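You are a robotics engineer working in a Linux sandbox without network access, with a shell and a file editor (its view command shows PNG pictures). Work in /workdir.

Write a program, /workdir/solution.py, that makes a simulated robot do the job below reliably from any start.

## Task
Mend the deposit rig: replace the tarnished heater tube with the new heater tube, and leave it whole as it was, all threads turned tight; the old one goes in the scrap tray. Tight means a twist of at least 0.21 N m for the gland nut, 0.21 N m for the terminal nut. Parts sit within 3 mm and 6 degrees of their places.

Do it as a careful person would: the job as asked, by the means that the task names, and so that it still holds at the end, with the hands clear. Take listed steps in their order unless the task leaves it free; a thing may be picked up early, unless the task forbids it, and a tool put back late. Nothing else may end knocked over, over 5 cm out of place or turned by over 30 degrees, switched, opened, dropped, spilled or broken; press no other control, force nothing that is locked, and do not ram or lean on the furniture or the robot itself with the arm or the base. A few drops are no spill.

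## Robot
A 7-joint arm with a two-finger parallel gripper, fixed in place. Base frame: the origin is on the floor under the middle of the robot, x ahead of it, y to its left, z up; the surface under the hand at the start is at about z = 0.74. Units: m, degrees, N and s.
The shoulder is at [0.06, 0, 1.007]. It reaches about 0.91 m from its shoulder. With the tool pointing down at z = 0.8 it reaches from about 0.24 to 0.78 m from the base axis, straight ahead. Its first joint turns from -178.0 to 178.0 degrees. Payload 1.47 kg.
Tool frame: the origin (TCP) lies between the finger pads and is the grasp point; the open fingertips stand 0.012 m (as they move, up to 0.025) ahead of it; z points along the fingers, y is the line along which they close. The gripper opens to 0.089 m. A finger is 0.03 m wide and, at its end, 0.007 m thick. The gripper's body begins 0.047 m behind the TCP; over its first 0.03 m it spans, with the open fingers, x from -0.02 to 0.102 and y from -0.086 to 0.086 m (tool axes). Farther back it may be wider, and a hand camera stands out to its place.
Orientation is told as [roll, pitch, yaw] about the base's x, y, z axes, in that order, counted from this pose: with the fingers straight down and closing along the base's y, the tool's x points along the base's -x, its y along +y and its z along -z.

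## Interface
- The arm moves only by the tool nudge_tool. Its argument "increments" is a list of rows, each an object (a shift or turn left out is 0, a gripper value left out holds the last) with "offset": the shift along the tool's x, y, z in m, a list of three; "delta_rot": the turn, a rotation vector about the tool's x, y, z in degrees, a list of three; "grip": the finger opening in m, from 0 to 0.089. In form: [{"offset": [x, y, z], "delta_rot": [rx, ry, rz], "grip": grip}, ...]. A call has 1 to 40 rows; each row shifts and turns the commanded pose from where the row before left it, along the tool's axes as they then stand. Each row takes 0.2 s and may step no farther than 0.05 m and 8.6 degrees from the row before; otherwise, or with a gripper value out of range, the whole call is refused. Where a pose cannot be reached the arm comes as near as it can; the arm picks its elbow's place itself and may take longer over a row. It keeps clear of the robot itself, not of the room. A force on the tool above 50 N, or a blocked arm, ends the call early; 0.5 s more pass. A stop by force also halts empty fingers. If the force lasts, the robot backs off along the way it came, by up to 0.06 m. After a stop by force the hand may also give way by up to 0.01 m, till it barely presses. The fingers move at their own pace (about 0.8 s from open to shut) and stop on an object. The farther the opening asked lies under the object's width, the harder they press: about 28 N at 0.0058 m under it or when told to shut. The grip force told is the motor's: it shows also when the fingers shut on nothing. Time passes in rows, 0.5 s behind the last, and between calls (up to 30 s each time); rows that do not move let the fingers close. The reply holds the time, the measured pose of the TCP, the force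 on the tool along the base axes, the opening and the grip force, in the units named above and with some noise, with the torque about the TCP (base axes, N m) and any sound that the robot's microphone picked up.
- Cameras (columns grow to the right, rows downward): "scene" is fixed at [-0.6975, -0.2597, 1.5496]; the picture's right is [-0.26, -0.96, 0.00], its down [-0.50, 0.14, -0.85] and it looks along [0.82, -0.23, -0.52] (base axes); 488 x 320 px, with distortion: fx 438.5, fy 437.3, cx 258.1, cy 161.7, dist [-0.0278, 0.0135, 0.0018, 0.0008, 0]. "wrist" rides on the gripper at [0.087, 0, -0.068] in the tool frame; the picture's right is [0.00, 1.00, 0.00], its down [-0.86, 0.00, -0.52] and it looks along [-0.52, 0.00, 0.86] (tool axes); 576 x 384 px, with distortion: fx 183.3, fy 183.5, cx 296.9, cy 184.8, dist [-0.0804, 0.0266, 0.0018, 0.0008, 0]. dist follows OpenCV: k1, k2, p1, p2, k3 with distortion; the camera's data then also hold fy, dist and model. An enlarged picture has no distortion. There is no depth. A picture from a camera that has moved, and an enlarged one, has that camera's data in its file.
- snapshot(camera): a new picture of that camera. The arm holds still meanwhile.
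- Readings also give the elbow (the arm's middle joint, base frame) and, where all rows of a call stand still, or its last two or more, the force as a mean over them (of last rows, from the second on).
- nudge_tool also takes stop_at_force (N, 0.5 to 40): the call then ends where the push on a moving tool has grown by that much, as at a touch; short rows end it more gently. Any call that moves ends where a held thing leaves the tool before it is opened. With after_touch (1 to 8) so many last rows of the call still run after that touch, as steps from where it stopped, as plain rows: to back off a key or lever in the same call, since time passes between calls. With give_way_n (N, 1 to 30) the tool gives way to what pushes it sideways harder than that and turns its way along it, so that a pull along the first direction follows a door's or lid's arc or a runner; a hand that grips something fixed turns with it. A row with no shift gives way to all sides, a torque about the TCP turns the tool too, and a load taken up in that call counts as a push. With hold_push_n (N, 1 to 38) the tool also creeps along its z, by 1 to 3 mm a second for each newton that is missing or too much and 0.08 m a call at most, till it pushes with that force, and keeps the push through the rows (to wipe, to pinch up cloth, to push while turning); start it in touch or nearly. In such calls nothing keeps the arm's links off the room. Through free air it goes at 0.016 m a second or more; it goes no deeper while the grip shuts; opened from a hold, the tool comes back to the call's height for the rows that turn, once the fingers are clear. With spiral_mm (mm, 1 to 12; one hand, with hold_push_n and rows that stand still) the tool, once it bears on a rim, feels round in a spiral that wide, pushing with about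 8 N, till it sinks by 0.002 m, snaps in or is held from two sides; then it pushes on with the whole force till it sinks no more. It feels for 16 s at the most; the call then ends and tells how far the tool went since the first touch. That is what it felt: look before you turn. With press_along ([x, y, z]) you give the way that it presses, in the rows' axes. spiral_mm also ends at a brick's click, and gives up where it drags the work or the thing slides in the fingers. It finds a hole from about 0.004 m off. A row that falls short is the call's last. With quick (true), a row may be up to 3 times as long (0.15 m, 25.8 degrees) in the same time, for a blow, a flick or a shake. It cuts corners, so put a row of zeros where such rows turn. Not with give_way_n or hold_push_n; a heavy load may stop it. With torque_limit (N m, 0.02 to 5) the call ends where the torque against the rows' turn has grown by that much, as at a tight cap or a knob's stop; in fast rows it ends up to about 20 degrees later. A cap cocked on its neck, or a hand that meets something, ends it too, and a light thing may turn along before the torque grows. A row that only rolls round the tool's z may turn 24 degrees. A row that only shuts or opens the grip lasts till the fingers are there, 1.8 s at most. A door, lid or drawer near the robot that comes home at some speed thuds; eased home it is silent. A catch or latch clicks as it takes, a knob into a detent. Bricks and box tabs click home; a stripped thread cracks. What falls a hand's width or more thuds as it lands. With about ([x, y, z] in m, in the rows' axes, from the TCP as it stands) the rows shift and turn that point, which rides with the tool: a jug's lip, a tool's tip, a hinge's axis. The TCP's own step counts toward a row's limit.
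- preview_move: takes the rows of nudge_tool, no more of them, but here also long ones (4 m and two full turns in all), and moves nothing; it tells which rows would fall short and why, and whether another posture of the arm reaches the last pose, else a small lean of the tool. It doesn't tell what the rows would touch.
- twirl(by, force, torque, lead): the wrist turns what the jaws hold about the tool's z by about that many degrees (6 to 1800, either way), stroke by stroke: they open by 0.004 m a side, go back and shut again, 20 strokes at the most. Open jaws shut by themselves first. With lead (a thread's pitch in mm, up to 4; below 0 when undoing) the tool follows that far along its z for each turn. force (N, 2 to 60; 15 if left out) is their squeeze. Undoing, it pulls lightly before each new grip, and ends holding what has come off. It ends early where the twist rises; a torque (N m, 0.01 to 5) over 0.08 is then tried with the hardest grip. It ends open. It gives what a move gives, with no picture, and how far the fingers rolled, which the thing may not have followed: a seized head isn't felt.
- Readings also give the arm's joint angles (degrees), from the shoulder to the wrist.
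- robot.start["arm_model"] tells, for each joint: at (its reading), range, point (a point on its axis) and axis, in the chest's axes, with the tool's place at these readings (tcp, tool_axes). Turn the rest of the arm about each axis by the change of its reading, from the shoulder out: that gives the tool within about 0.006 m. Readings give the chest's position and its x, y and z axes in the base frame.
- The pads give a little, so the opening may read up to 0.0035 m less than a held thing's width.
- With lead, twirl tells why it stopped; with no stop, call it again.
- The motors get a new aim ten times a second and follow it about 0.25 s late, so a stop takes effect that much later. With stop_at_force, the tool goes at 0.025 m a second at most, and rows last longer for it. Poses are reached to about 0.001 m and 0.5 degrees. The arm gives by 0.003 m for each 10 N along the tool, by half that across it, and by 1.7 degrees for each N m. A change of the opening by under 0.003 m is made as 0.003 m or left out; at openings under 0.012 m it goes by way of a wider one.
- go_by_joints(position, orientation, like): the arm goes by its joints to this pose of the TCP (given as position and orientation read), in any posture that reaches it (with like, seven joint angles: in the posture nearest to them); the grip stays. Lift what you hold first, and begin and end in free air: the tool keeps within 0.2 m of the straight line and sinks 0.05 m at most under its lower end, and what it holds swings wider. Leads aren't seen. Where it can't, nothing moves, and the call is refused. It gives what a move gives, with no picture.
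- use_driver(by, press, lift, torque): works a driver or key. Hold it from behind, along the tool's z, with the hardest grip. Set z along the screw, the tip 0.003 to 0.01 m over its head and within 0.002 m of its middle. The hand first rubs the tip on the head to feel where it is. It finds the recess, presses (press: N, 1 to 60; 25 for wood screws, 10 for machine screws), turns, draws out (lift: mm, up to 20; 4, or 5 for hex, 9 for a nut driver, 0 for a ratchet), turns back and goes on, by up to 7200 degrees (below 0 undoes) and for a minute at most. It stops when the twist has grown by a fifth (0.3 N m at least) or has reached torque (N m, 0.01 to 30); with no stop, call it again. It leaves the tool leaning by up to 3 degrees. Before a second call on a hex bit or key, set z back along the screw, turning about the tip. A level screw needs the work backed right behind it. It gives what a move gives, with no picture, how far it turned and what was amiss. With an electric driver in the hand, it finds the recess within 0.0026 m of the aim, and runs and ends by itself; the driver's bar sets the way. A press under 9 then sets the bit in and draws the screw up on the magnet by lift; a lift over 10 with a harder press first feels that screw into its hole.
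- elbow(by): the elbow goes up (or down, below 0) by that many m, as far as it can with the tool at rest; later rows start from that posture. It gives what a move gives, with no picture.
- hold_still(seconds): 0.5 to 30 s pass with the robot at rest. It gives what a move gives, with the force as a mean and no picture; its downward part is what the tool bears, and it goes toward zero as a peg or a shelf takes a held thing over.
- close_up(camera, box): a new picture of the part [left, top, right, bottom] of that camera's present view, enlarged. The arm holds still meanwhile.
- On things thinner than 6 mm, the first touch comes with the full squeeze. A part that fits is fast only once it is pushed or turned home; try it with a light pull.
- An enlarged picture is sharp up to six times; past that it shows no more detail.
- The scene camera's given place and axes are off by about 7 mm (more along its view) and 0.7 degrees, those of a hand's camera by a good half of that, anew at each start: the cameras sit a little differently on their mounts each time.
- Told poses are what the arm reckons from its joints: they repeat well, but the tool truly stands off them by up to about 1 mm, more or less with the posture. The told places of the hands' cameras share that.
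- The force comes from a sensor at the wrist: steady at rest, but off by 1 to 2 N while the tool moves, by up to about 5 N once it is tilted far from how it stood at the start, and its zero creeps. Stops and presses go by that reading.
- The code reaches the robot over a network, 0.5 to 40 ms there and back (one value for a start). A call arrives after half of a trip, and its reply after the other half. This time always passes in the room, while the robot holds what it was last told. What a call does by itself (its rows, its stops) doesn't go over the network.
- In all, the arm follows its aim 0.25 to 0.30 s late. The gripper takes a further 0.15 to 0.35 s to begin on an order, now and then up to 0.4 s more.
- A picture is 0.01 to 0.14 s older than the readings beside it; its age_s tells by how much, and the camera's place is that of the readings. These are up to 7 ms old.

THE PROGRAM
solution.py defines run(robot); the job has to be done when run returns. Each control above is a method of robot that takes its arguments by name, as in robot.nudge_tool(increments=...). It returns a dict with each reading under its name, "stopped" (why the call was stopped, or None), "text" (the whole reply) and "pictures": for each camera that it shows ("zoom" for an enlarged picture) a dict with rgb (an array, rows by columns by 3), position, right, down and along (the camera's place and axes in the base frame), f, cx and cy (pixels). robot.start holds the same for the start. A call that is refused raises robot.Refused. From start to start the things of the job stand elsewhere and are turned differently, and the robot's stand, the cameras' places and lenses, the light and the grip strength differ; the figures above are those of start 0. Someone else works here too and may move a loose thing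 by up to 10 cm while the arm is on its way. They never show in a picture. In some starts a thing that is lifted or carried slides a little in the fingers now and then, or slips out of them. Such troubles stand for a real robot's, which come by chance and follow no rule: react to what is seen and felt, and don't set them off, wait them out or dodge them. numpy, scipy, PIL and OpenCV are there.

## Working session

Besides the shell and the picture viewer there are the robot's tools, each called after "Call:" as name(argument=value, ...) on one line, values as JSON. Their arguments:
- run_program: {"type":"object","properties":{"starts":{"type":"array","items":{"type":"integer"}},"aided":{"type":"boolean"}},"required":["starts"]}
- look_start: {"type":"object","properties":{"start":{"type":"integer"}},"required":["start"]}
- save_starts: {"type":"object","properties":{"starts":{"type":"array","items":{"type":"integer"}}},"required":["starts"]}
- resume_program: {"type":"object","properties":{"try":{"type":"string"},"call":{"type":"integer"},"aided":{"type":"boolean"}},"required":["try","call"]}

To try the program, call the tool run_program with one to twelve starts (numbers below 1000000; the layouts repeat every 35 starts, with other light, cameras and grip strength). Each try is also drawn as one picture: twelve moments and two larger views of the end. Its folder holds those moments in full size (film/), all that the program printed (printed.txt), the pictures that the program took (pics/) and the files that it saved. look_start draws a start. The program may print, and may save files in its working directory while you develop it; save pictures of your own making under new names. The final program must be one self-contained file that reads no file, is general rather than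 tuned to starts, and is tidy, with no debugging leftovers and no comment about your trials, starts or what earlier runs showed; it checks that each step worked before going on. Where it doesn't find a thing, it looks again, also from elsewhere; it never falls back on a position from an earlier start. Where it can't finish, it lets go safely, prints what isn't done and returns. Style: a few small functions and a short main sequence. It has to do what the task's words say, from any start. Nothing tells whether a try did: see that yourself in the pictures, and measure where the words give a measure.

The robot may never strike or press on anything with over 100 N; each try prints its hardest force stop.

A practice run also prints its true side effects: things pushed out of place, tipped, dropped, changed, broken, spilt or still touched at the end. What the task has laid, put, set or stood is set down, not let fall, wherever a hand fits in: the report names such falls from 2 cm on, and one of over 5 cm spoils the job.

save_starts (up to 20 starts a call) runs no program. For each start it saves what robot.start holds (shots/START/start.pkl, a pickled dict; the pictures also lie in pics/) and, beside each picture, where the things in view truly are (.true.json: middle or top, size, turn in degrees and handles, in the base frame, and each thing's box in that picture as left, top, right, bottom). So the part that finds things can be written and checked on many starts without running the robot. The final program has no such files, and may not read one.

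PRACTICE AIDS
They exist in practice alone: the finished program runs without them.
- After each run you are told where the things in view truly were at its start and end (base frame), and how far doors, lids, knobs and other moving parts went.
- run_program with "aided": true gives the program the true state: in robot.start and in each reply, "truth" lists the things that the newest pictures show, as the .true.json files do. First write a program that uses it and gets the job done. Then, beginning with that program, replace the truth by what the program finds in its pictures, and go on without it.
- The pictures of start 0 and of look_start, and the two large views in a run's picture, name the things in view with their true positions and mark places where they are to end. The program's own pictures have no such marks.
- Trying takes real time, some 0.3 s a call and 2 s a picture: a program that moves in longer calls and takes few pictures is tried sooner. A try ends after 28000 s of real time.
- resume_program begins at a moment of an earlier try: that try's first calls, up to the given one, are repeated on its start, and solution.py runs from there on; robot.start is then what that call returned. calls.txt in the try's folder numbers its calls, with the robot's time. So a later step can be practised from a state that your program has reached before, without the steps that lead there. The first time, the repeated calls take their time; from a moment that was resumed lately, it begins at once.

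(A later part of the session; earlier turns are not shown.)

```bash
cd /workdir && cat dev/build.py && cat dev/p1_motion.py
```

```text
import sys,re
mode=sys.argv[1] if len(sys.argv)>1 else 'dev'
src=''.join(open(f'/workdir/dev/{n}.py').read() for n in ('p1_motion','p2_vision','p3_job'))
if mode=='final':
    src=''.join(l for l in src.splitlines(True) if not l.rstrip().endswith('# DEV')).replace("def read(self, reply, what=''):","def read(self, reply):")
for extra in sys.argv[2:]: src+=open(extra).read()
open('/workdir/solution.py','w').write(src)
"""Replaces the tarnished heater tube of the deposit rig.

The rig is taken apart (terminal nut, bus bar, gland nut, insulator bush, tube) and put together again in the order
of its leaflet. Parts are measured by fitting their outlines to enlarged pictures of the hand camera.
"""
from dataclasses import dataclass

import cv2
import numpy as np
from scipy.optimize import least_squares
from scipy.spatial.transform import Rotation
import pickle, time  # DEV
LOG = open('log.txt', 'w')  # DEV
TRUTH, SHOTS = {}, []  # DEV
def log(*a): print(*[np.round(x, 4).tolist() if isinstance(x, (np.ndarray, float)) else x for x in a], file=LOG, flush=True)  # DEV
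def true(name): t = TRUTH.get(name); return t and (t['centre'], t['foot_top_z'], t['yaw'], t['tilt'])  # DEV

TABLE = 0.74
TRAVEL = 0.985                              # height of the TCP at which a held part clears the rig
FINGERTIPS = 0.025                          # ahead of the TCP, with the fingers nearly shut
SHOULDER = np.array([0.06, 0.0, 1.007])
UP = np.array([0.0, 0.0, 1.0])
LEVEL = np.eye(3)


class Trouble(Exception):
    """A step has not worked."""


# ---------------------------------------------------------------- geometry

def wrap(angle):
    return (angle + 180) % 360 - 180


def turn(axis, angle):
    return Rotation.from_euler(axis, angle, degrees=True).as_matrix()


def heading(vector):
    return np.degrees(np.arctan2(vector[1], vector[0]))


def bearing(point):
    return heading(point - SHOULDER)


def towards(angle):
    return turn('z', angle)[:, 0]


def at_height(point, z):
    return np.array([point[0], point[1], z])


def apart(a, b):
    return np.hypot(a[0] - b[0], a[1] - b[1])


def hand(side, lean=0.0):
    """Tool axes with the fingers down, the camera on that side and the hand leaning towards the camera."""
    return turn('z', side) @ np.diag([1.0, -1.0, -1.0]) @ turn('y', -lean)


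def camera_side(axes):
    return heading(axes[:, 1]) + 90


def reach_at(z):
    """How far from the shoulder's axis the upright hand gets at this height."""
    return 0.072 + np.sqrt(0.645 ** 2 - (z + 0.247 - SHOULDER[2]) ** 2)


def within_reach(point):
    return point - towards(bearing(point)) * max(0.0, apart(point, SHOULDER) - reach_at(point[2]))


# ---------------------------------------------------------------- the arm

class Arm:
    """Moves the tool to poses of the base frame.

    `tcp` and `axes` are the measured pose. Rows count from the commanded pose, about which the measured one
    scatters, so that is kept as a running mean in `aim` and `aim_axes`.
    """

    def __init__(self, robot):
        self.robot = robot
        self.restart(robot.start)

    def read(self, reply, what=''):
        self.reply = reply
        self.tcp = np.array(reply['position'])
        self.axes = turn('xyz', reply['orientation']) @ np.diag([-1.0, 1.0, -1.0])
        self.width = reply['grip_width']
        TRUTH.update({t['name']: t for t in reply.get('truth') or []})  # DEV
        extra = [l for l in reply['text'].split('\n') if l.split(':')[0] not in ('time_s', 'position', 'orientation', 'ft_force', 'wrist_torque', 'grip_width', 'grasp_force', 'joint angles', 'elbow', 'chest position', 'chest axes', 'stopped', 'mean force', "joints allow a turn about the tool's z of") and not l.startswith('stopped in row')]  # DEV
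        log('   .', what, 't', reply['time_s'], reply['position'], reply['orientation'], 'F', reply['ft_force'], 'T', reply['wrist_torque'], 'w', reply['grip_width'], reply['grasp_force'], 'q7', reply['joint angles'][6], 'STOP ' + reply['stopped'].split(';')[0] if reply['stopped'] else '', ' | '.join(extra))  # DEV
        return reply

    def restart(self, reply):
        self.read(reply)
        self.aim, self.aim_axes, self.readings = self.tcp, self.axes, 1
        return reply

    def path(self, point, axes, step):
        """Poses up to the given one, turning the way round that the last joint allows."""
        swing = wrap(camera_side(axes) - camera_side(self.aim_axes))
        roll = self.reply['joint angles'][6] + wrap(bearing(point) - bearing(self.aim)) - swing
        if abs(swing) > 20 and abs(roll) > 180:
            swing += 360 * np.sign(roll)
        tilt = Rotation.from_matrix(self.aim_axes.T @ turn('z', -swing) @ axes).as_rotvec()
        angle = abs(swing) + np.degrees(np.linalg.norm(tilt))
        count = int(np.ceil(max(1, np.linalg.norm(point - self.aim) / step, angle / 8)))
        return [(self.aim + (point - self.aim) * k,
                 turn('z', swing * k) @ self.aim_axes @ Rotation.from_rotvec(tilt * k).as_matrix())
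                for k in np.arange(1, count + 1) / count]

    def rows(self, poses):
        starts = [(self.aim, self.aim_axes)] + poses
        return [{'offset': (a.T @ (q - p)).tolist(),
                 'delta_rot': Rotation.from_matrix(a.T @ b).as_rotvec(degrees=True).tolist()}
                for (p, a), (q, b) in zip(starts, poses)]

    def go(self, point, axes=None, step=0.035, touch=None):
        """Moves in a straight line; False if a touch of `touch` N or anything else has stopped the move."""
        poses = self.path(point, self.aim_axes if axes is None else axes, step)
        limit = {'stop_at_force': touch} if touch else {}
        for first in range(0, len(poses), 40):
            leg = poses[first:first + 40]
            reply = self.read(self.robot.nudge_tool(increments=self.rows(leg), **limit))
            end, end_axes = leg[-1]
            if 'out of reach' in reply['text']:
                self.restart(reply)
                raise Trouble('a pose is out of reach')
            if reply['stopped']:
                self.stop_on_line(end, end_axes)
                return False
            self.aim, self.aim_axes = end, end_axes
            if np.abs(reply['ft_force']).max() < 3:
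                self.readings = min(self.readings + 1, 10)
                error = Rotation.from_matrix(end_axes.T @ self.axes).as_rotvec()
                self.aim = end + (self.tcp - end) / self.readings
                self.aim_axes = end_axes @ Rotation.from_rotvec(error / self.readings).as_matrix()
        return True

    def stop_on_line(self, end, end_axes):
        way = end - self.aim
        if np.linalg.norm(way) < 1e-4 or np.abs(end_axes - self.aim_axes).max() > 0.02:
            self.restart(self.reply)
        else:
            self.aim = self.aim + way * ((self.tcp - self.aim) @ way) / (way @ way)

    def move(self, point, axes=None, step=0.035):
        """A move through free air."""
        if not self.go(point, axes, step):
            raise Trouble('a move was stopped: ' + self.reply['stopped'])

    def travel(self, point, axes, height=TRAVEL):
        """Up, across at that height, and down to the pose."""
        if apart(point, self.aim) > 0.02:
            if self.aim[2] < height - 0.005:
                self.move(within_reach(at_height(self.aim, height)))
            self.move(within_reach(at_height(point, max(height, point[2]))), axes)
        self.move(point, axes)

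    def grip(self, width):
        self.read(self.robot.nudge_tool(increments=[{'grip': width}]))

    def rest(self):
        return self.read(self.robot.hold_still(seconds=0.5))

    def twirl(self, **how):
        """Turns a nut for a while and tells why that ended early, if it did."""
        return self.restart(self.robot.twirl(force=20, **how))['stopped'] or ''

    def unfold(self, point):
        """Takes an easy posture, with the camera outwards and the last joint in the middle of its range."""
        side = bearing(point)
        try:
            self.restart(self.robot.go_by_joints(position=point.tolist(), orientation=[0, 0, wrap(side + 180)],
                                                 like=[side, 0, 0, 90, 0, 90, 0]))
        except self.robot.Refused:
            self.move(point, hand(side))
```

```bash
cd /workdir && cat dev/p2_vision.py; ls; ls dev runs data shots | head -100
```

```text
# ---------------------------------------------------------------- shapes
# A shape maps the eye's place in the thing's own frame to the points and tangents of the edges seen from there.

def ring(radius, centre):
    angle = np.linspace(0, 2 * np.pi, int(24 + 3000 * radius), endpoint=False)
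    cos, sin = np.cos(angle), np.sin(angle)
    return np.c_[cos, sin, 0 * cos] * radius + centre, np.c_[-sin, cos, 0 * cos]


def line(start, end, spacing):
    start, way = np.array(start, float), np.subtract(end, start)
    length = np.linalg.norm(way)
    along = np.linspace(0, 1, int(4 + length / spacing))[:, None]
    return start + along * way, np.tile(way / length, (len(along), 1))


def joined(edges):
    return tuple(np.vstack(part) for part in zip(*edges))


def turned(profile, rings, walls):
    """A turned part. In mm: profile and rings as (height, radius), walls as (from, to, radius)."""
    heights, radii = np.array(profile).T / 1000
    circles = [ring(radius, height * UP) for height, radius in np.array(rings) / 1000]

    def shape(eye):
        sides = []
        for low, high, radius in np.array(walls) / 1000:
            graze = np.degrees(np.arccos(radius / max(radius, np.hypot(*eye[:2]))))
            for rim in (radius * towards(heading(eye) + graze), radius * towards(heading(eye) - graze)):
                sides.append(line(rim + low * UP, rim + high * UP, 0.0025))
        points, tangents = joined(circles + sides)
        sight = (eye - points) / np.linalg.norm(eye - points, axis=1, keepdims=True)
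        probe = points[:, None] + sight[:, None] * np.geomspace(0.001, 0.05, 20)[:, None]
        solid = np.interp(probe[..., 2], heights, radii, left=0, right=0) - 0.0002
        seen = (np.hypot(probe[..., 0], probe[..., 1]) >= solid).all(axis=1)
        return points[seen], tangents[seen]
    return shape


def block(length, width, height, corner, holes=(), solid=True):
    """The top of a block with round corners, its holes as (place along it, radius), and its near lower edges."""
    length, width, height, corner = np.array([length, width, height, corner]) / 1000

    def shape(eye):
        edges = [ring(radius / 1000, [along / 1000, 0, height]) for along, radius in holes]
        for angle, out, half in ((0, length, width), (90, width, length), (180, length, width), (270, width, length)):
            middle, run = towards(angle) * out / 2, towards(angle + 90) * (half / 2 - corner)
            near = solid and (eye - middle) @ towards(angle) > 0.01
            edges += [line(middle - run + z * UP, middle + run + z * UP, length / 30) for z in [height] + [0] * int(near)]
        return joined(edges)
    return shape


def tube_shape(lowest):
    """A heater tube, thick at its ends, as far as it stands out above `lowest` mm."""
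    rings = [(0, 2.2), (1, 3), (48, 3), (113, 3), (160, 3), (161, 2.2)]
    walls = [(2, 46, 3), (52, 109, 1.95), (115, 159, 3)]
    return turned([(0, 2.2), (1, 3), (48, 3), (50, 1.95), (111, 1.95), (113, 3), (160, 3), (161, 2.2)],
                  [r for r in rings if r[0] > lowest and r[0] not in (48, 113)],
                  [(max(low, lowest), high, radius) for low, high, radius in walls if high > lowest])


NUT = turned([(0, 9.8), (3.2, 9.8), (3.3, 14.3), (16, 14.2), (17, 13.1)],
             [(17, 4.3), (17, 13.1), (16, 14.15), (3.3, 14.4), (0, 9.8), (0, 4.3)], [(4, 15, 14.45)])
GLAND = turned([(0, 14.2), (1.2, 15.3), (23.8, 15.2), (25, 14.1)],
               [(25, 4.1), (25, 14.1), (23.8, 15.15), (1.2, 15.45), (0, 8)], [(2, 23, 15.45)])
BUSH = turned([(0, 4.7), (0.8, 5.4), (7.6, 5.4), (7.7, 7.5), (16.7, 7.5), (17, 7.25)],
              [(17, 7.25), (17, 4.4), (7.7, 7.55), (0.8, 5.4)], [(8.5, 16, 7.5)])
NECK = turned([(-40, 11), (-16, 11), (-15.9, 7.8), (0, 7.6)],
              [(-0.8, 5.5), (0, 7.45), (-16, 11.05)], [(-15, -1, 7.8), (-40, -17, 11)])
STUD = turned([(-5.2, 11), (-0.4, 11), (0, 10.6), (0.1, 4), (23.2, 4), (24.2, 3.05)],
              [(24.2, 3.05), (0, 10.65), (-5.2, 11)], [(2, 22, 4.05)])
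TUBE = tube_shape(-1)
TUBE_TOP = tube_shape(124)
BAR = block(134, 22, 10, 4, [(-55, 5.4), (0, 5.4), (55, 5.4)])
HOLDER = block(96, 60, 44, 5, [(-24, 4), (24, 4)])
TRAY = block(218, 98, 22, 14, solid=False)


# ---------------------------------------------------------------- pictures

def tinted(rgb, tint):
    """How much each pixel has that tint, given as a box in (log red/green, log green/blue)."""
    red, green, blue = np.log(cv2.GaussianBlur(rgb.astype(np.float32), (0, 0), 0.7) + 8).transpose(2, 0, 1)
    (a0, a1), (b0, b1) = tint
    a, b = red - green, green - blue
    return np.clip(np.minimum.reduce([a - a0, a1 - a, b - b0, b1 - b]) / 0.1 + 0.5, 0, 1)


RED = ((0.45, 3.0), (-0.45, 0.3))
COPPER = ((0.22, 1.1), (0.3, 2.0))
BRASS = ((-0.15, 0.28), (0.38, 2.0))
TEAL = ((-3.0, -0.55), (-0.22, 0.25))
BLUE = ((-2.0, -0.2), (-2.0, -0.45))


class View:
    """A picture and the place that it was taken from."""

    def __init__(self, picture, eye=None, axes=None):
        self.rgb = picture['rgb']
        self.eye = np.array(picture['position']) if eye is None else eye
        self.axes = told_axes(picture) if axes is None else axes
        self.focus = np.array([picture['f'], picture.get('fy', picture['f'])])
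        self.centre = np.array([picture['cx'], picture['cy']])
        self.dist = picture.get('dist')
        smooth = cv2.GaussianBlur(np.log(self.rgb.astype(np.float32) + 25), (0, 0), 1.0)
        self.slopes = [cv2.Sobel(smooth, -1, dx, 1 - dx, scale=1 / 8) for dx in (1, 0)]

    def project(self, points):
        local = (points - self.eye) @ self.axes
        flat = local[..., :2] / np.maximum(local[..., 2:], 1e-3)
        if self.dist is not None:
            square = np.minimum((flat ** 2).sum(axis=-1, keepdims=True), 9)
            flat = flat * (1 + self.dist[0] * square + self.dist[1] * square ** 2)
        return flat * self.focus + self.centre

    def scale(self, point):
        return self.focus[0] / ((point - self.eye) @ self.axes[:, 2])

    def outline(self, shape, place, axes):
        """The shape's edge points, their pixels and the edges' normals in the picture."""
        points, tangents = shape(axes.T @ (self.eye - place))
        pixels = self.project(place + points @ axes.T)
        run = self.project(place + (points + 1e-4 * tangents) @ axes.T) - pixels
        run /= np.linalg.norm(run, axis=1, keepdims=True) + 1e-12
        return points, pixels, np.c_[-run[:, 1], run[:, 0]]

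    def edginess(self, pixels, normals):
        """From 0 to 1: how clearly edges run through these pixels."""
        dx, dy = (sample(slope, pixels) for slope in self.slopes)
        nx, ny = normals[..., :1].astype(np.float32), normals[..., 1:].astype(np.float32)
        step = np.linalg.norm(dx * nx + dy * ny, axis=-1) - 0.5 * np.linalg.norm(dx * ny - dy * nx, axis=-1)
        step = np.maximum(step, 0)
        return step / (step + 0.03)

    def score(self, shape, place, axes):
        return float(self.edginess(*self.outline(shape, place, axes)[1:]).mean())

    def patches(self, tint, z, area):
        """Where patches of that tint lie, taken to be at height z, the likeliest for that area first."""
        pitch = 0.002
        steps = np.arange(-0.45, 0.45, pitch)
        grid = np.stack(np.meshgrid(steps, steps, [0.0]), axis=-1)[:, :, 0] + at_height(self.eye, z)
        mask = sample(tinted(self.rgb, tint), self.project(grid)) > 0.5
        count, labels, stats, _ = cv2.connectedComponentsWithStats(mask.astype(np.uint8))
        misfit = np.abs(np.log(stats[:, cv2.CC_STAT_AREA] * pitch ** 2 / area))
        return [grid[labels == k].mean(axis=0) for k in np.argsort(misfit) if k and misfit[k] < 1.6]


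def told_axes(picture):
    return Rotation.from_matrix(np.column_stack([picture[k] for k in ('right', 'down', 'along')])).as_matrix()


def sample(image, pixels):
    rows = pixels.reshape(-1, pixels.shape[-2], 2).astype(np.float32)
    return cv2.remap(image, rows, None, cv2.INTER_LINEAR).reshape(pixels.shape[:-1] + image.shape[2:])


def search(view, shape, place, poses, reach, plane=LEVEL[:2]):
    """The best match of a shape, over the given axes and over shifts in a plane: (score, place, axes)."""
    best = (-1.0, place, poses[0])
    while True:
        steps = np.linspace(-reach, reach, int(np.clip(reach * view.scale(place), 13, 101)) | 1)
        shifts = np.stack(np.meshgrid(steps, steps), axis=-1).reshape(-1, 2) @ plane
        for axes in poses:
            points, _, normals = view.outline(shape, place, axes)
            scores = view.edginess(view.project(place + points @ axes.T + shifts[:, None]), normals).mean(axis=1)
            if scores.max() > best[0]:
                best = (float(scores.max()), place + shifts[scores.argmax()], axes)
        place, reach = best[1], 1.5 * (steps[1] - steps[0])
        if reach * view.scale(place) < 1.5:
            return best


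def nearest_edges(view, shape, place, axes, window):
    points, pixels, normals = view.outline(shape, place, axes)
    offsets = np.arange(-window, window + 0.1, 0.25)
    across = view.edginess(pixels[:, None] + normals[:, None] * offsets[:, None], normals[:, None])
    peaks = np.where((across >= np.roll(across, 1, 1)) & (across > np.roll(across, -1, 1)), across, 0)
    peaks[:, [0, -1]] = 0
    pick = (peaks * np.exp(-0.5 * (offsets / window) ** 2)).argmax(axis=1)
    return points, pixels + normals * offsets[pick, None], normals, peaks[np.arange(len(pick)), pick]


def refine(views, shape, place, axes, leeway, frame=LEVEL, pivot=0.0):
    """Draws a pose onto the pictures' edges: (score, place, axes).

    `leeway` is how far it may be off along (mm) and about (degrees) the frame's axes, 0 where it is known. It turns
    about the point of its own z at `pivot`.
    """
    leeway = np.array(leeway, float)

    def pose(x):
        x = x * leeway
        new_axes = Rotation.from_rotvec(frame @ x[3:], degrees=True).as_matrix() @ axes
        return place + frame @ x[:3] / 1000 + pivot * (axes - new_axes)[:, 2], new_axes

    def misfit(x, found):
        at, turned_to = pose(x)
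        return np.concatenate([x] + [weight * ((view.project(at + points @ turned_to.T) - pixels) * normals).sum(axis=1)
                                     for view, (points, pixels, normals, weight) in zip(views, found)])

    x = np.zeros(6)
    for window in (6, 4, 3, 2):
        found = [nearest_edges(view, shape, *pose(x), window) for view in views]
        x = least_squares(misfit, x, args=(found,), loss='soft_l1', f_scale=0.7, max_nfev=15).x
    for view in views: SHOTS.append((view.rgb, view.outline(shape, *pose(x))[1]))  # DEV
    return (float(np.mean([view.score(shape, *pose(x)) for view in views])), *pose(x))


class HandCamera:
    """Takes enlarged pictures, and corrects them for how the camera sits on its mount."""
    PLACE = np.array([0.0865, 0.0, -0.068])
    AXES = Rotation.from_matrix([[0, -0.856, -0.517], [1, 0, 0], [0, -0.517, 0.856]]).as_matrix()

    def __init__(self, arm):
        self.arm = arm
        self.whole = View(arm.robot.start['pictures']['wrist'])
        self.error = np.zeros(6)

    def pose(self, tcp, axes, error):
        return (tcp + axes @ (self.AXES.T @ self.PLACE + error[:3]),
                axes @ Rotation.from_rotvec(error[3:]).as_matrix())

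    def view(self, picture):
        view = View(picture, *self.pose(self.arm.tcp, told_axes(picture), self.error))
        view.tcp, view.told = self.arm.tcp, told_axes(picture)
        view.tool = view.told @ self.AXES.T
        return view

    def overview(self):
        self.arm.rest()
        return self.view(self.arm.robot.snapshot(camera='wrist')['pictures']['wrist'])

    def look(self, point, radius):
        """An enlarged picture that shows that much round the point."""
        self.arm.rest()
        whole = self.whole
        whole.eye, whole.axes = self.pose(self.arm.tcp, self.arm.axes @ self.AXES, self.error)
        size = np.array(whole.rgb.shape[1::-1])
        half = size / 2 * np.clip(2 * radius * whole.scale(point) / size[1], 1 / 6, 0.9)
        middle = np.clip(whole.project(point), half, size - half)
        reply = self.arm.robot.close_up(camera='wrist', box=[int(k) for k in (*(middle - half), *(middle + half))])
        TRUTH.update({t['name']: t for t in reply.get('truth') or []})  # DEV
        return self.view(reply['pictures']['zoom'])

    def calibrate(self, views, shape, place):
        """Finds the mount's error from views of one fixed thing of known height, and returns where that stands."""
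        def remount(error):
            for view in views:
                view.eye, view.axes = self.pose(view.tcp, view.told, error)

        def misfit(x, pixels):
            remount(x[:6])
            seen = [view.project(at_height(x[6:], place[2])) for view in views]
            return np.r_[np.ravel(np.subtract(seen, pixels)), x[:3] / 0.004, x[3:6] / 0.007]

        for reach in (0.018, 0.002):
            pixels = [view.project(search(view, shape, place, [LEVEL], reach)[1]) for view in views]
            fit = least_squares(misfit, np.r_[self.error, place[:2]], args=(pixels,), x_scale=1e-3, loss='soft_l1')
            self.error, place = fit.x[:6], at_height(fit.x[6:], place[2])
            remount(self.error)
            log('calibrate', self.error, place, np.round(fit.fun[:-6], 1))  # DEV
        if np.median(np.abs(fit.fun[:-6])) > 2:
            raise Trouble('the views of the rig disagree')
        return place


def rig_guesses(view):
    """Where the post may stand and how the rig is turned, by the colours of nuts, bar and post: the best first."""
    red, copper, brass = (cv2.dilate(tinted(view.rgb, tint), np.ones((2, 2))) for tint in (RED, COPPER, BRASS))
    steps = np.arange(-0.85, 0.85, 0.004)
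    grid = np.stack(np.meshgrid(steps, steps, [0.0]), axis=-1)[:, :, 0]
    places = grid[(sample(red, view.project(grid + 0.91 * UP)) > 0.5) & (np.linalg.norm(grid, axis=2) < 0.9)]
    guesses = []
    for place in places:
        yaws = bearing(place) + np.arange(-75, 76, 5)
        ways = np.array([towards(yaw) for yaw in yaws])[:, None]

        def share(image, spots):
            along, z = np.array(spots).T[:, :, None]
            return sample(image, view.project(place + ways * along + z * UP)).mean(axis=1)

        scores = (share(red, [(0, 0.905), (0, 0.915), (0.008, 0.912), (-0.008, 0.912)])
                  + share(copper, [(k, 0.897) for k in (-0.06, -0.042, -0.028, 0.028, 0.042, 0.06)]) * 2
                  + share(copper, [(0, z) for z in (0.8, 0.82, 0.84, 0.86)])
                  + share(brass, [(-0.055, 0.86), (-0.055, 0.87)]))
        guesses.append((scores.max(), at_height(place, TABLE), yaws[scores.argmax()]))
    best = []
    for guess in sorted(guesses, key=lambda g: -g[0]):
        if all(apart(guess[1], other[1]) > 0.05 for other in best):
            best.append(guess)
    return best[:3]

data
dev
pics
runs
shots
solution.py
start0
data:
s3_parts.pkl
s3_rig.pkl

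dev:
base.py
build.py
e1.py
e10.py
e11.py
e12.py
e13.py
e14.py
e2.py
e3.py
e4.py
e5.py
e6.py
e7.py
e8.py
e9.py
last.sh
log.txt
mk.sh
p1_motion.py
p2_vision.py
p3_job.py
sheet.py
t1.py
t2.py
vis0.py

runs:
002_start0
003_start3
004_start3
005_start3
006_start3
007_start3
008_start3
009_start3
010_start3
011_start3
012_start3
013_start3
014_start3
015_start3
016_start3
017_start3
018_start3
019_start3
020_start3
021_start3

shots:
0
1
10
11
12
13
14
15
16
17
18
19
2
3
4
5
6
7
8
9
```

View /workdir/start0/pics/000_scene.png

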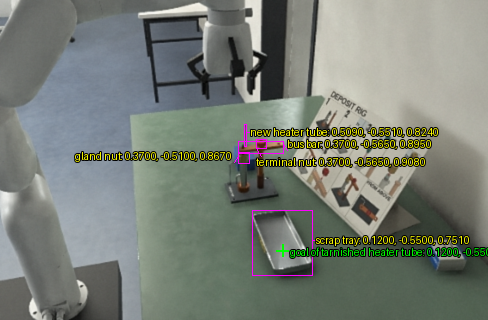

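```bash
cd /workdir && ls runs/015_start3 runs/015_start3/film runs/021_start3; cat dev/base.py; for f in e7 e8 e9 e10 e11 e12; do echo "### $f"; cat dev/$f.py; done; cat dev/sheet.py dev/last.sh; nproc
```

```text
runs/015_start3:
calls.txt
film
film.png
log.txt
pics
printed.txt
solution.py

runs/015_start3/film:
00_561s.png
01_645s.png
02_645s.png
03_691s.png
04_691s.png
05_728s.png
06_728s.png
07_795s.png
08_795s.png
09_857s.png
10_857s.png
11_895s.png

runs/021_start3:
calls.txt
film
film.png
log.txt
pics
printed.txt
shots.pkl
solution.py
import numpy as np, cv2, pickle
from scipy.spatial.transform import Rotation as Rot
DOWN = np.diag([-1.0, 1.0, -1.0])
LOG = open('log.txt','w')
def log(*a):
    print(*a, file=LOG, flush=True)
def rot_of(r):
    return Rot.from_euler('xyz', r['orientation'], degrees=True).as_matrix() @ DOWN
def pose(yaw, pitch=0.0, roll=0.0):
    return Rot.from_euler('xyz', [roll, pitch, yaw], degrees=True).as_matrix() @ DOWN
def Rz(a): return Rot.from_euler('z', a, degrees=True).as_matrix()
def wrap(a): return (a+180)%360-180
def yaw_of(R): return np.degrees(np.arctan2(-R[0,1], R[1,1]))
class Arm:
    def __init__(s, robot):
        s.robot = robot; s.r = robot.start; s.truth = {}; s.note(robot.start, 'start')
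    def note(s, r, what='', want=None, keep=False):
        s.r = r
        for t in r.get('truth', []) or []: s.truth[t['name']] = t
        if 'position' in r:
            s.m = np.array(r['position']); s.M = rot_of(r)
            if want is None:
                if not keep: s.p, s.R, s.n = s.m.copy(), s.M.copy(), 1
            else:
                p, R = want
                if r['stopped']:
                    d = p - s.p; L=np.linalg.norm(d)
                    if L>1e-6:
                        d/=L; p = s.p + d*((s.m-s.p)@d)
                    s.p, s.R = p, R
                else:
                    s.n = min(s.n+1, 12)
                    if np.abs(r['ft_force']).max()<1.5:
                        p = p + (s.m-p)/s.n
                        R = R @ Rot.from_rotvec(Rot.from_matrix(R.T@s.M).as_rotvec()/s.n).as_matrix()
                    s.p, s.R = p, R
            extra=[l for l in r['text'].split('\n') if l.split(':')[0] not in ('time_s','position','orientation','ft_force','wrist_torque','grip_width','grasp_force','joint angles','elbow','chest position','chest axes','stopped',"joints allow a turn about the tool's z of") and not l.startswith('stopped in row')]
            log(what, 't', r['time_s'], 'p', r['position'], 'o', r['orientation'], 'F', r['ft_force'], 'T', r['wrist_torque'], 'w', r['grip_width'], r['grasp_force'], 'q7', r['joint angles'][6], ('STOP '+r['stopped'].split(';')[0][:150]) if r['stopped'] else '', ' | '.join(extra))
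        return r
    def rows(s, p, R, step=0.04, turn=8.0, grip=None):
        p=np.array(p,float)
        dy = wrap(yaw_of(R)-yaw_of(s.R))
        daz = wrap(np.degrees(np.arctan2(p[1],p[0]-0.06)-np.arctan2(s.p[1],s.p[0]-0.06)))
        q7 = s.r['joint angles'][6]+daz-dy
        if abs(dy)>20 and abs(q7)>180: dy += 360*np.sign(q7)
        rv = Rot.from_matrix(s.R.T @ Rz(-dy) @ R).as_rotvec(degrees=True)
        d = p - s.p
        n = int(max(1, np.ceil(np.linalg.norm(d)/step), np.ceil((abs(dy)+np.linalg.norm(rv))/turn)))
        out = []; C = s.R.copy()
        for i in range(1,n+1):
            N = Rz(dy*i/n) @ s.R @ Rot.from_rotvec(rv*i/n, degrees=True).as_matrix()
            row = {'offset': (C.T @ d / n).tolist(), 'delta_rot': Rot.from_matrix(C.T@N).as_rotvec(degrees=True).tolist()}
            if grip is not None: row['grip'] = grip
            out.append(row); C = N
        return out
    def go(s, p, R=None, step=0.04, turn=8.0, grip=None, what='go', **kw):
        R = s.R if R is None else R
        rows = s.rows(p, R, step, turn, grip)
        for i in range(0, len(rows), 40):
            q, C = s.p.copy(), s.R.copy()
            for row in rows[i:i+40]:
                q = q + C@row['offset']; C = C@Rot.from_rotvec(row['delta_rot'],degrees=True).as_matrix()
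            r = s.note(s.robot.nudge_tool(increments=rows[i:i+40], **kw), what, (q,C))
            if 'out of reach' in r['text']: raise RuntimeError('reach')
            if r['stopped']: break
        return r
    def grip(s, w):
        return s.note(s.robot.nudge_tool(increments=[{'grip': w}]), 'grip', keep=True)
    def zoom(s, cam, pt, half):
        pic = s.robot.snapshot(camera=cam)['pictures'][cam]
        u, v = project(pic, np.array([pt]))[0]
        h, w = pic['rgb'].shape[:2]
        hx = half*w/h
        u = min(max(u, hx), w-hx); v = min(max(v, half), h-half)
        r = s.robot.close_up(camera=cam, box=[int(u-hx), int(v-half), int(u+hx), int(v+half)])
        for t in r.get('truth', []) or []: s.truth[t['name']] = t
        return r['pictures']['zoom']
def project(pic, P):
    d = np.asarray(P, float) - pic['position']
    z = d @ pic['along']; x = d @ pic['right']/z; y = d @ pic['down']/z
    if pic.get('dist') is not None:
        k1,k2,p1,p2,k3 = pic['dist']; r2 = x*x+y*y; g = 1+k1*r2+k2*r2*r2+k3*r2**3
        x, y = x*g+2*p1*x*y+p2*(r2+2*x*x), y*g+p1*(r2+2*y*y)+2*p2*x*y
    return np.stack([pic['cx']+pic['f']*x, pic['cy']+pic.get('fy',pic['f'])*y], -1)
def lean(cam_az, deg):
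    """camera towards azimuth cam_az; hand leaning deg towards the camera side"""
    return pose(cam_az+180) @ Rot.from_euler('y', -deg, degrees=True).as_matrix()
def park(a, xy, yaw, z, opening):
    a.go([a.p[0],a.p[1],1.0])
    a.go([xy[0],xy[1],1.0], pose(yaw))
    a.go([xy[0],xy[1],z+0.01], pose(yaw))
    a.go([xy[0],xy[1],z-0.01], pose(yaw), step=0.002, stop_at_force=3, what='touch')
    a.grip(opening)
    a.go([xy[0],xy[1],1.0], pose(yaw))
def brief(t): return (t['name'],t['centre'],t['yaw'],t['tilt'],t['foot_top_z'])
SHOTS=[]
def shot(a, tag, pt, size):
    """close-up of a ball of that radius round pt"""
    a.note(a.robot.hold_still(seconds=0.5),'hold',keep=True)
    w0=a.robot.start['pictures'].get('wrist') or a.lens
    cam=dict(w0); M=a.M
    cam['position']=a.m+M@[0.087,0,-0.068]; cam['right']=M@[0,1,0]; cam['down']=M@[-0.857,0,-0.516]; cam['along']=M@[-0.516,0,0.857]
    u,v=project(cam,[pt])[0]; half=max(32,cam['f']*size/((np.array(pt)-cam['position'])@cam['along'])); hx=half*1.5
    u=min(max(u,hx),576-hx); v=min(max(v,half),384-half)
    r=a.robot.close_up(camera='wrist', box=[int(u-hx),int(v-half),int(u+hx),int(v+half)])
    for t in r.get('truth', []) or []: a.truth[t['name']] = t
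    SHOTS.append(dict(tag=tag,pic=r['pictures']['zoom'],p=a.m,R=a.M,truth=dict(a.truth)))
    pickle.dump(SHOTS,open('shots.pkl','wb'))
### e7
def run(robot):
    a = Arm(robot)
    T = a.truth
    g = np.array([0.61,0.07,0.867]); t = np.array([0.665,0.07,0.908])
    a.go([a.p[0],a.p[1],0.97])
    a.go([g[0],g[1],0.97], pose(180), grip=0.03)
    a.go([g[0],g[1],0.892], pose(180), step=0.02)
    a.go([g[0],g[1],0.892], pose(180))
    a.grip(0.009)
    a.go([g[0],g[1],0.96], step=0.005, stop_at_force=8, what='pull')
    a.zoom('wrist', a.p-[0,0,0.02], 32); log(brief(T['insulator bush']))
    park(a, [0.46,0.09], 180, 0.775, 0.03)
    a.zoom('scene', [0.46,0.09,0.75], 27); log(brief(T['insulator bush']))
    R = lean(-120, 60); log(R)
    tip = np.array([g[0],g[1],0.897])
    p = tip - R[:,2]*0.020
    a.go(p - R[:,2]*0.05+[0,0,0.06], R, grip=0.025)
    a.go(p - R[:,2]*0.04, R)
    a.zoom('wrist', tip, 50)
    a.go(p, R, step=0.01, stop_at_force=5)
    a.go(p, R)
    a.grip(0.0)
    a.zoom('wrist', tip, 50)
    a.go(p+[0,0,0.14], R, step=0.005, stop_at_force=15, what='pull')
    a.zoom('scene', g+[0,0,0.06], 60); log(brief(T['tarnished heater tube']))
    a.zoom('scene', g, 27)
    R2 = lean(-90, -30)
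    a.go([0.65,-0.12,1.04], lean(-90,60))
    a.go([0.65,-0.115,0.9], R2)
    a.go([0.65,-0.115-0.0+0.0,0.785], R2)
    a.go([0.65,-0.115,0.765], R2, step=0.002, stop_at_force=3, what='touch')
    a.zoom('scene', [0.65,-0.18,0.75], 60); log(brief(T['tarnished heater tube']))
    a.grip(0.016)
    a.go(a.p+[0,0,0.1])
    a.zoom('wrist', [0.65,-0.18,0.75], 90); log(brief(T['tarnished heater tube']))
    a.go([0.6,-0.1,1.0],pose(180))
### e8
def run(robot):
    a = Arm(robot)
    T = a.truth
    g = np.array([0.61,0.07,0.867]); t = np.array([0.665,0.07,0.908])
    n = np.array([0.536,0.196]); R=pose(180)
    a.go([n[0],n[1],1.0], R, grip=0.025)
    a.go([n[0],n[1],0.905], R, step=0.02)
    fine(a,[n[0],n[1],0.905], R)
    a.grip(0.0)
    a.go([n[0],n[1],0.96], R, step=0.005, stop_at_force=15, what='pull')
    a.go([n[0],n[1],1.09], R)
    a.zoom('wrist', a.p-[0,0,0.1], 50); log(brief(T['new heater tube']))
    a.go([g[0],g[1],1.09], R)
    fine(a,[g[0],g[1],1.035], R)
    a.zoom('wrist', g, 32); log(brief(T['new heater tube']))
    R=pose(90)
    fine(a,[g[0],g[1],1.035], R)
    a.zoom('wrist', g, 32); log(brief(T['new heater tube']))
    a.go([g[0],g[1],0.90], R, step=0.004, stop_at_force=4, what='insert')
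    a.zoom('wrist', g, 32); log(brief(T['new heater tube']))
    a.grip(0.02)
    a.go([g[0],g[1],0.96], R)
    a.zoom('wrist', g+[0,0,0.03], 40); log(brief(T['new heater tube']))
    b=np.array([0.461,0.089]); R=pose(180)
    a.go([b[0],b[1],0.96], R, grip=0.03)
    a.go([b[0],b[1],0.776], R, step=0.03)
    fine(a,[b[0],b[1],0.776], R)
    a.grip(0.007)
    a.go([b[0],b[1],0.98], R)
    a.go([g[0],g[1],0.98], R)
    fine(a,[g[0],g[1],0.956], R)
    a.zoom('wrist', a.p-[0,0,0.03], 32); log(brief(T['insulator bush']))
    a.go([g[0],g[1],0.885], R, step=0.002, stop_at_force=4, what='insert')
    a.zoom('wrist', a.p-[0,0,0.03], 32); log(brief(T['insulator bush']))
### e9
def run(robot):
    a = Arm(robot)
    rng=np.random.default_rng(0)
    def mv(off,rot=(0,0,0),n=1,tail=0):
        r=robot.nudge_tool(increments=[{'offset':list(np.array(off,float)/n),'delta_rot':list(np.array(rot,float)/n)}]*n+[{}]*tail)
        return r
    p0=np.array(a.r['position'])
    def show(w,r): log(w, np.round((np.array(r['position'])-p0)*1000,1), r['orientation'], r['joint angles'])
    for i in range(6):
        d=rng.normal(0,0.01,3); mv(d); show('back',mv(-d))
    for i in range(3):
        d=np.array([0,0,-0.01]); mv(d); show('same',mv(-d))
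    for i in range(3):
        d=np.array([0,0,-0.01]); mv(d); show('slow',mv(-d,n=5,tail=3))
    for i in range(8): show('x+.2',mv([0.0002,0,0]))
    for i in range(8): show('x-.2',mv([-0.0002,0,0]))
    for i in range(8): show('ry+.1',mv([0,0,0],[0,0.1,0]))
    for i in range(4): show('zero',mv([0,0,0]))
    for i in range(3): show('hold',robot.hold_still(seconds=2))
### e10
def run(robot):
    a = Arm(robot)
    T = a.truth
    g = np.array([0.61,0.07,0.867]); t = np.array([0.665,0.07,0.908])
    n = np.array([0.536,0.196]); R=pose(180)
    a.go([0.6,0,1.0], pose(170), grip=0.025)
    a.go([0.56,0.1,1.0], pose(160), grip=0.025)
    a.go([n[0],n[1],1.0], pose(170), grip=0.025)
    a.go([n[0],n[1],0.95], R, step=0.02)
    a.go([n[0],n[1],0.905], R, step=0.02)
    a.grip(0.0)
    a.go([n[0],n[1],0.96], R, step=0.005, stop_at_force=15, what='pull')
    a.go([n[0],n[1],1.06], R)
    a.go([g[0],g[1],1.06], R)
    a.go([g[0],g[1],1.035], R)
    a.zoom('wrist', g, 32); log(brief(T['new heater tube']))
    for zb in (0.86,0.85,0.82,0.795,0.78,0.76):
        z=zb+0.161
        r=a.go([g[0],g[1],z], R, step=0.004, stop_at_force=4, what='insert')
        z=a.p[2]+(0.001 if r['stopped'] else 0)
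        for d in ([1,0],[-1,0],[0,1],[0,-1]):
            a.go([g[0],g[1],z], R)
            a.go([g[0]+0.005*d[0],g[1]+0.005*d[1],z], R, step=0.0005, stop_at_force=1.0, what='side %.3f %s'%(zb,d))
        a.go([g[0],g[1],z], R)
        a.zoom('wrist', g, 32); log(brief(T['new heater tube']))
        if r['stopped']: break
### e11
def run(robot):
    a = Arm(robot)
    T = a.truth
    g = np.array([0.61,0.07,0.867]); t = np.array([0.665,0.07,0.908])
    R=pose(180)
    a.grip(0.03)
    a.go([g[0],g[1],0.97], R)
    b=np.array([0.460,0.020])
    a.go([b[0],b[1],0.97], R, grip=0.045)
    a.go([b[0],b[1],0.8], R, step=0.03)
    a.go([b[0],b[1],0.773], R, step=0.03)
    a.grip(0.022)
    a.go([b[0],b[1],0.98], R)
    a.go([g[0],g[1],0.98], R)
    a.go([g[0],g[1],0.956], R)
    a.zoom('wrist', a.p-[0,0,0.03], 40); log(brief(T['gland nut']))
    a.go([g[0],g[1],0.885], R, step=0.002, stop_at_force=4, what='insert')
    a.zoom('wrist', a.p-[0,0,0.02], 40); log(brief(T['gland nut']))
    for i in range(4):
        r=a.note(robot.twirl(by=1800, force=20, lead=1.5, torque=0.3),'twirl')
        a.zoom('wrist', a.p-[0,0,0.02], 40); log(brief(T['gland nut']))
        if r['stopped']: break
### e12
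def run(robot):
    a = Arm(robot)
    T = a.truth
    g = np.array([0.61,0.07,0.867]); t = np.array([0.665,0.07,0.908])
    R=pose(180)
    a.go([g[0],g[1],0.888], R)
    a.grip(0.0)
    for i in range(12):
        r=a.note(robot.nudge_tool(increments=[{'delta_rot':[0,0,1.0]},{},{}]),'twist')
        if abs(r['wrist_torque'][2])>0.26: break
    a.zoom('wrist', a.p-[0,0,0.02], 40); log(brief(T['gland nut']))
    a.grip(0.045)
    a.go([g[0],g[1],0.97], R)
    b=np.array([0.461,-0.201])
    a.go([b[0],b[1],0.97], R, grip=0.04)
    a.go([b[0],b[1],0.8], R, step=0.03)
    a.go([b[0],b[1],0.767], R, step=0.03)
    a.grip(0.012)
    a.go([b[0],b[1],0.97], R)
    a.go([t[0],t[1],0.97], R)
    a.go([t[0],t[1],0.948], R)
    a.zoom('wrist', a.p-[0,0,0.03], 70); log(brief(T['bus bar']))
    a.go([t[0],t[1],0.91], R, step=0.002, stop_at_force=4, what='insert')
    a.zoom('wrist', a.p-[0,0,0.02], 70); log(brief(T['bus bar']))
    a.grip(0.04)
    a.go([t[0],t[1],0.97], R)
    b=np.array([0.481,-0.061])
    a.go([b[0],b[1],0.97], R, grip=0.045)
    a.go([b[0],b[1],0.8], R, step=0.03)
    a.go([b[0],b[1],0.768], R, step=0.03)
    a.grip(0.02)
    a.go([b[0],b[1],0.97], R)
    a.go([t[0],t[1],0.97], R)
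    a.go([t[0],t[1],0.948], R)
    a.zoom('wrist', a.p-[0,0,0.03], 40); log(brief(T['terminal nut']))
    a.go([t[0],t[1],0.92], R, step=0.002, stop_at_force=4, what='insert')
    a.zoom('wrist', a.p-[0,0,0.02], 40); log(brief(T['terminal nut']))
    for i in range(5):
        r=a.note(robot.twirl(by=1800, force=20, lead=1.25, torque=0.3),'twirl')
        a.zoom('wrist', a.p-[0,0,0.02], 40); log(brief(T['terminal nut']),brief(T['bus bar']))
        if r['stopped']: break
    a.go(a.p+[0,0,0.08])
import sys,numpy as np
from PIL import Image, ImageDraw
def sheet(files,n,name,scale=1.0):
    ims=[Image.open(f).convert('RGB') for f in files]
    if scale!=1: ims=[i.resize((int(i.width*scale),int(i.height*scale)),Image.LANCZOS) for i in ims]
    h=max(i.height for i in ims);w=max(i.width for i in ims)
    rows=(len(ims)+n-1)//n
    S=Image.new('RGB',(n*w,rows*h))
    for k,i in enumerate(ims):
        ImageDraw.Draw(i).text((3,3),files[k].split('/')[-1],fill=(255,255,0))
        S.paste(i,(k%n*w,k//n*h))
    S.save(name)
if __name__=='__main__':
    sheet(sys.argv[3:],int(sys.argv[1]),'/workdir/pics/s.png',float(sys.argv[2]))
#!/bin/bash
cd /workdir; d=$(ls -d runs/* | tail -1); echo $d; cut -c1-${1:-330} $d/log.txt; tail -1 $d/calls.txt; python3 dev/sheet.py 3 ${2:-0.8} $(ls $d/pics/*zoom.png | tail -n +${3:-2})
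2
```

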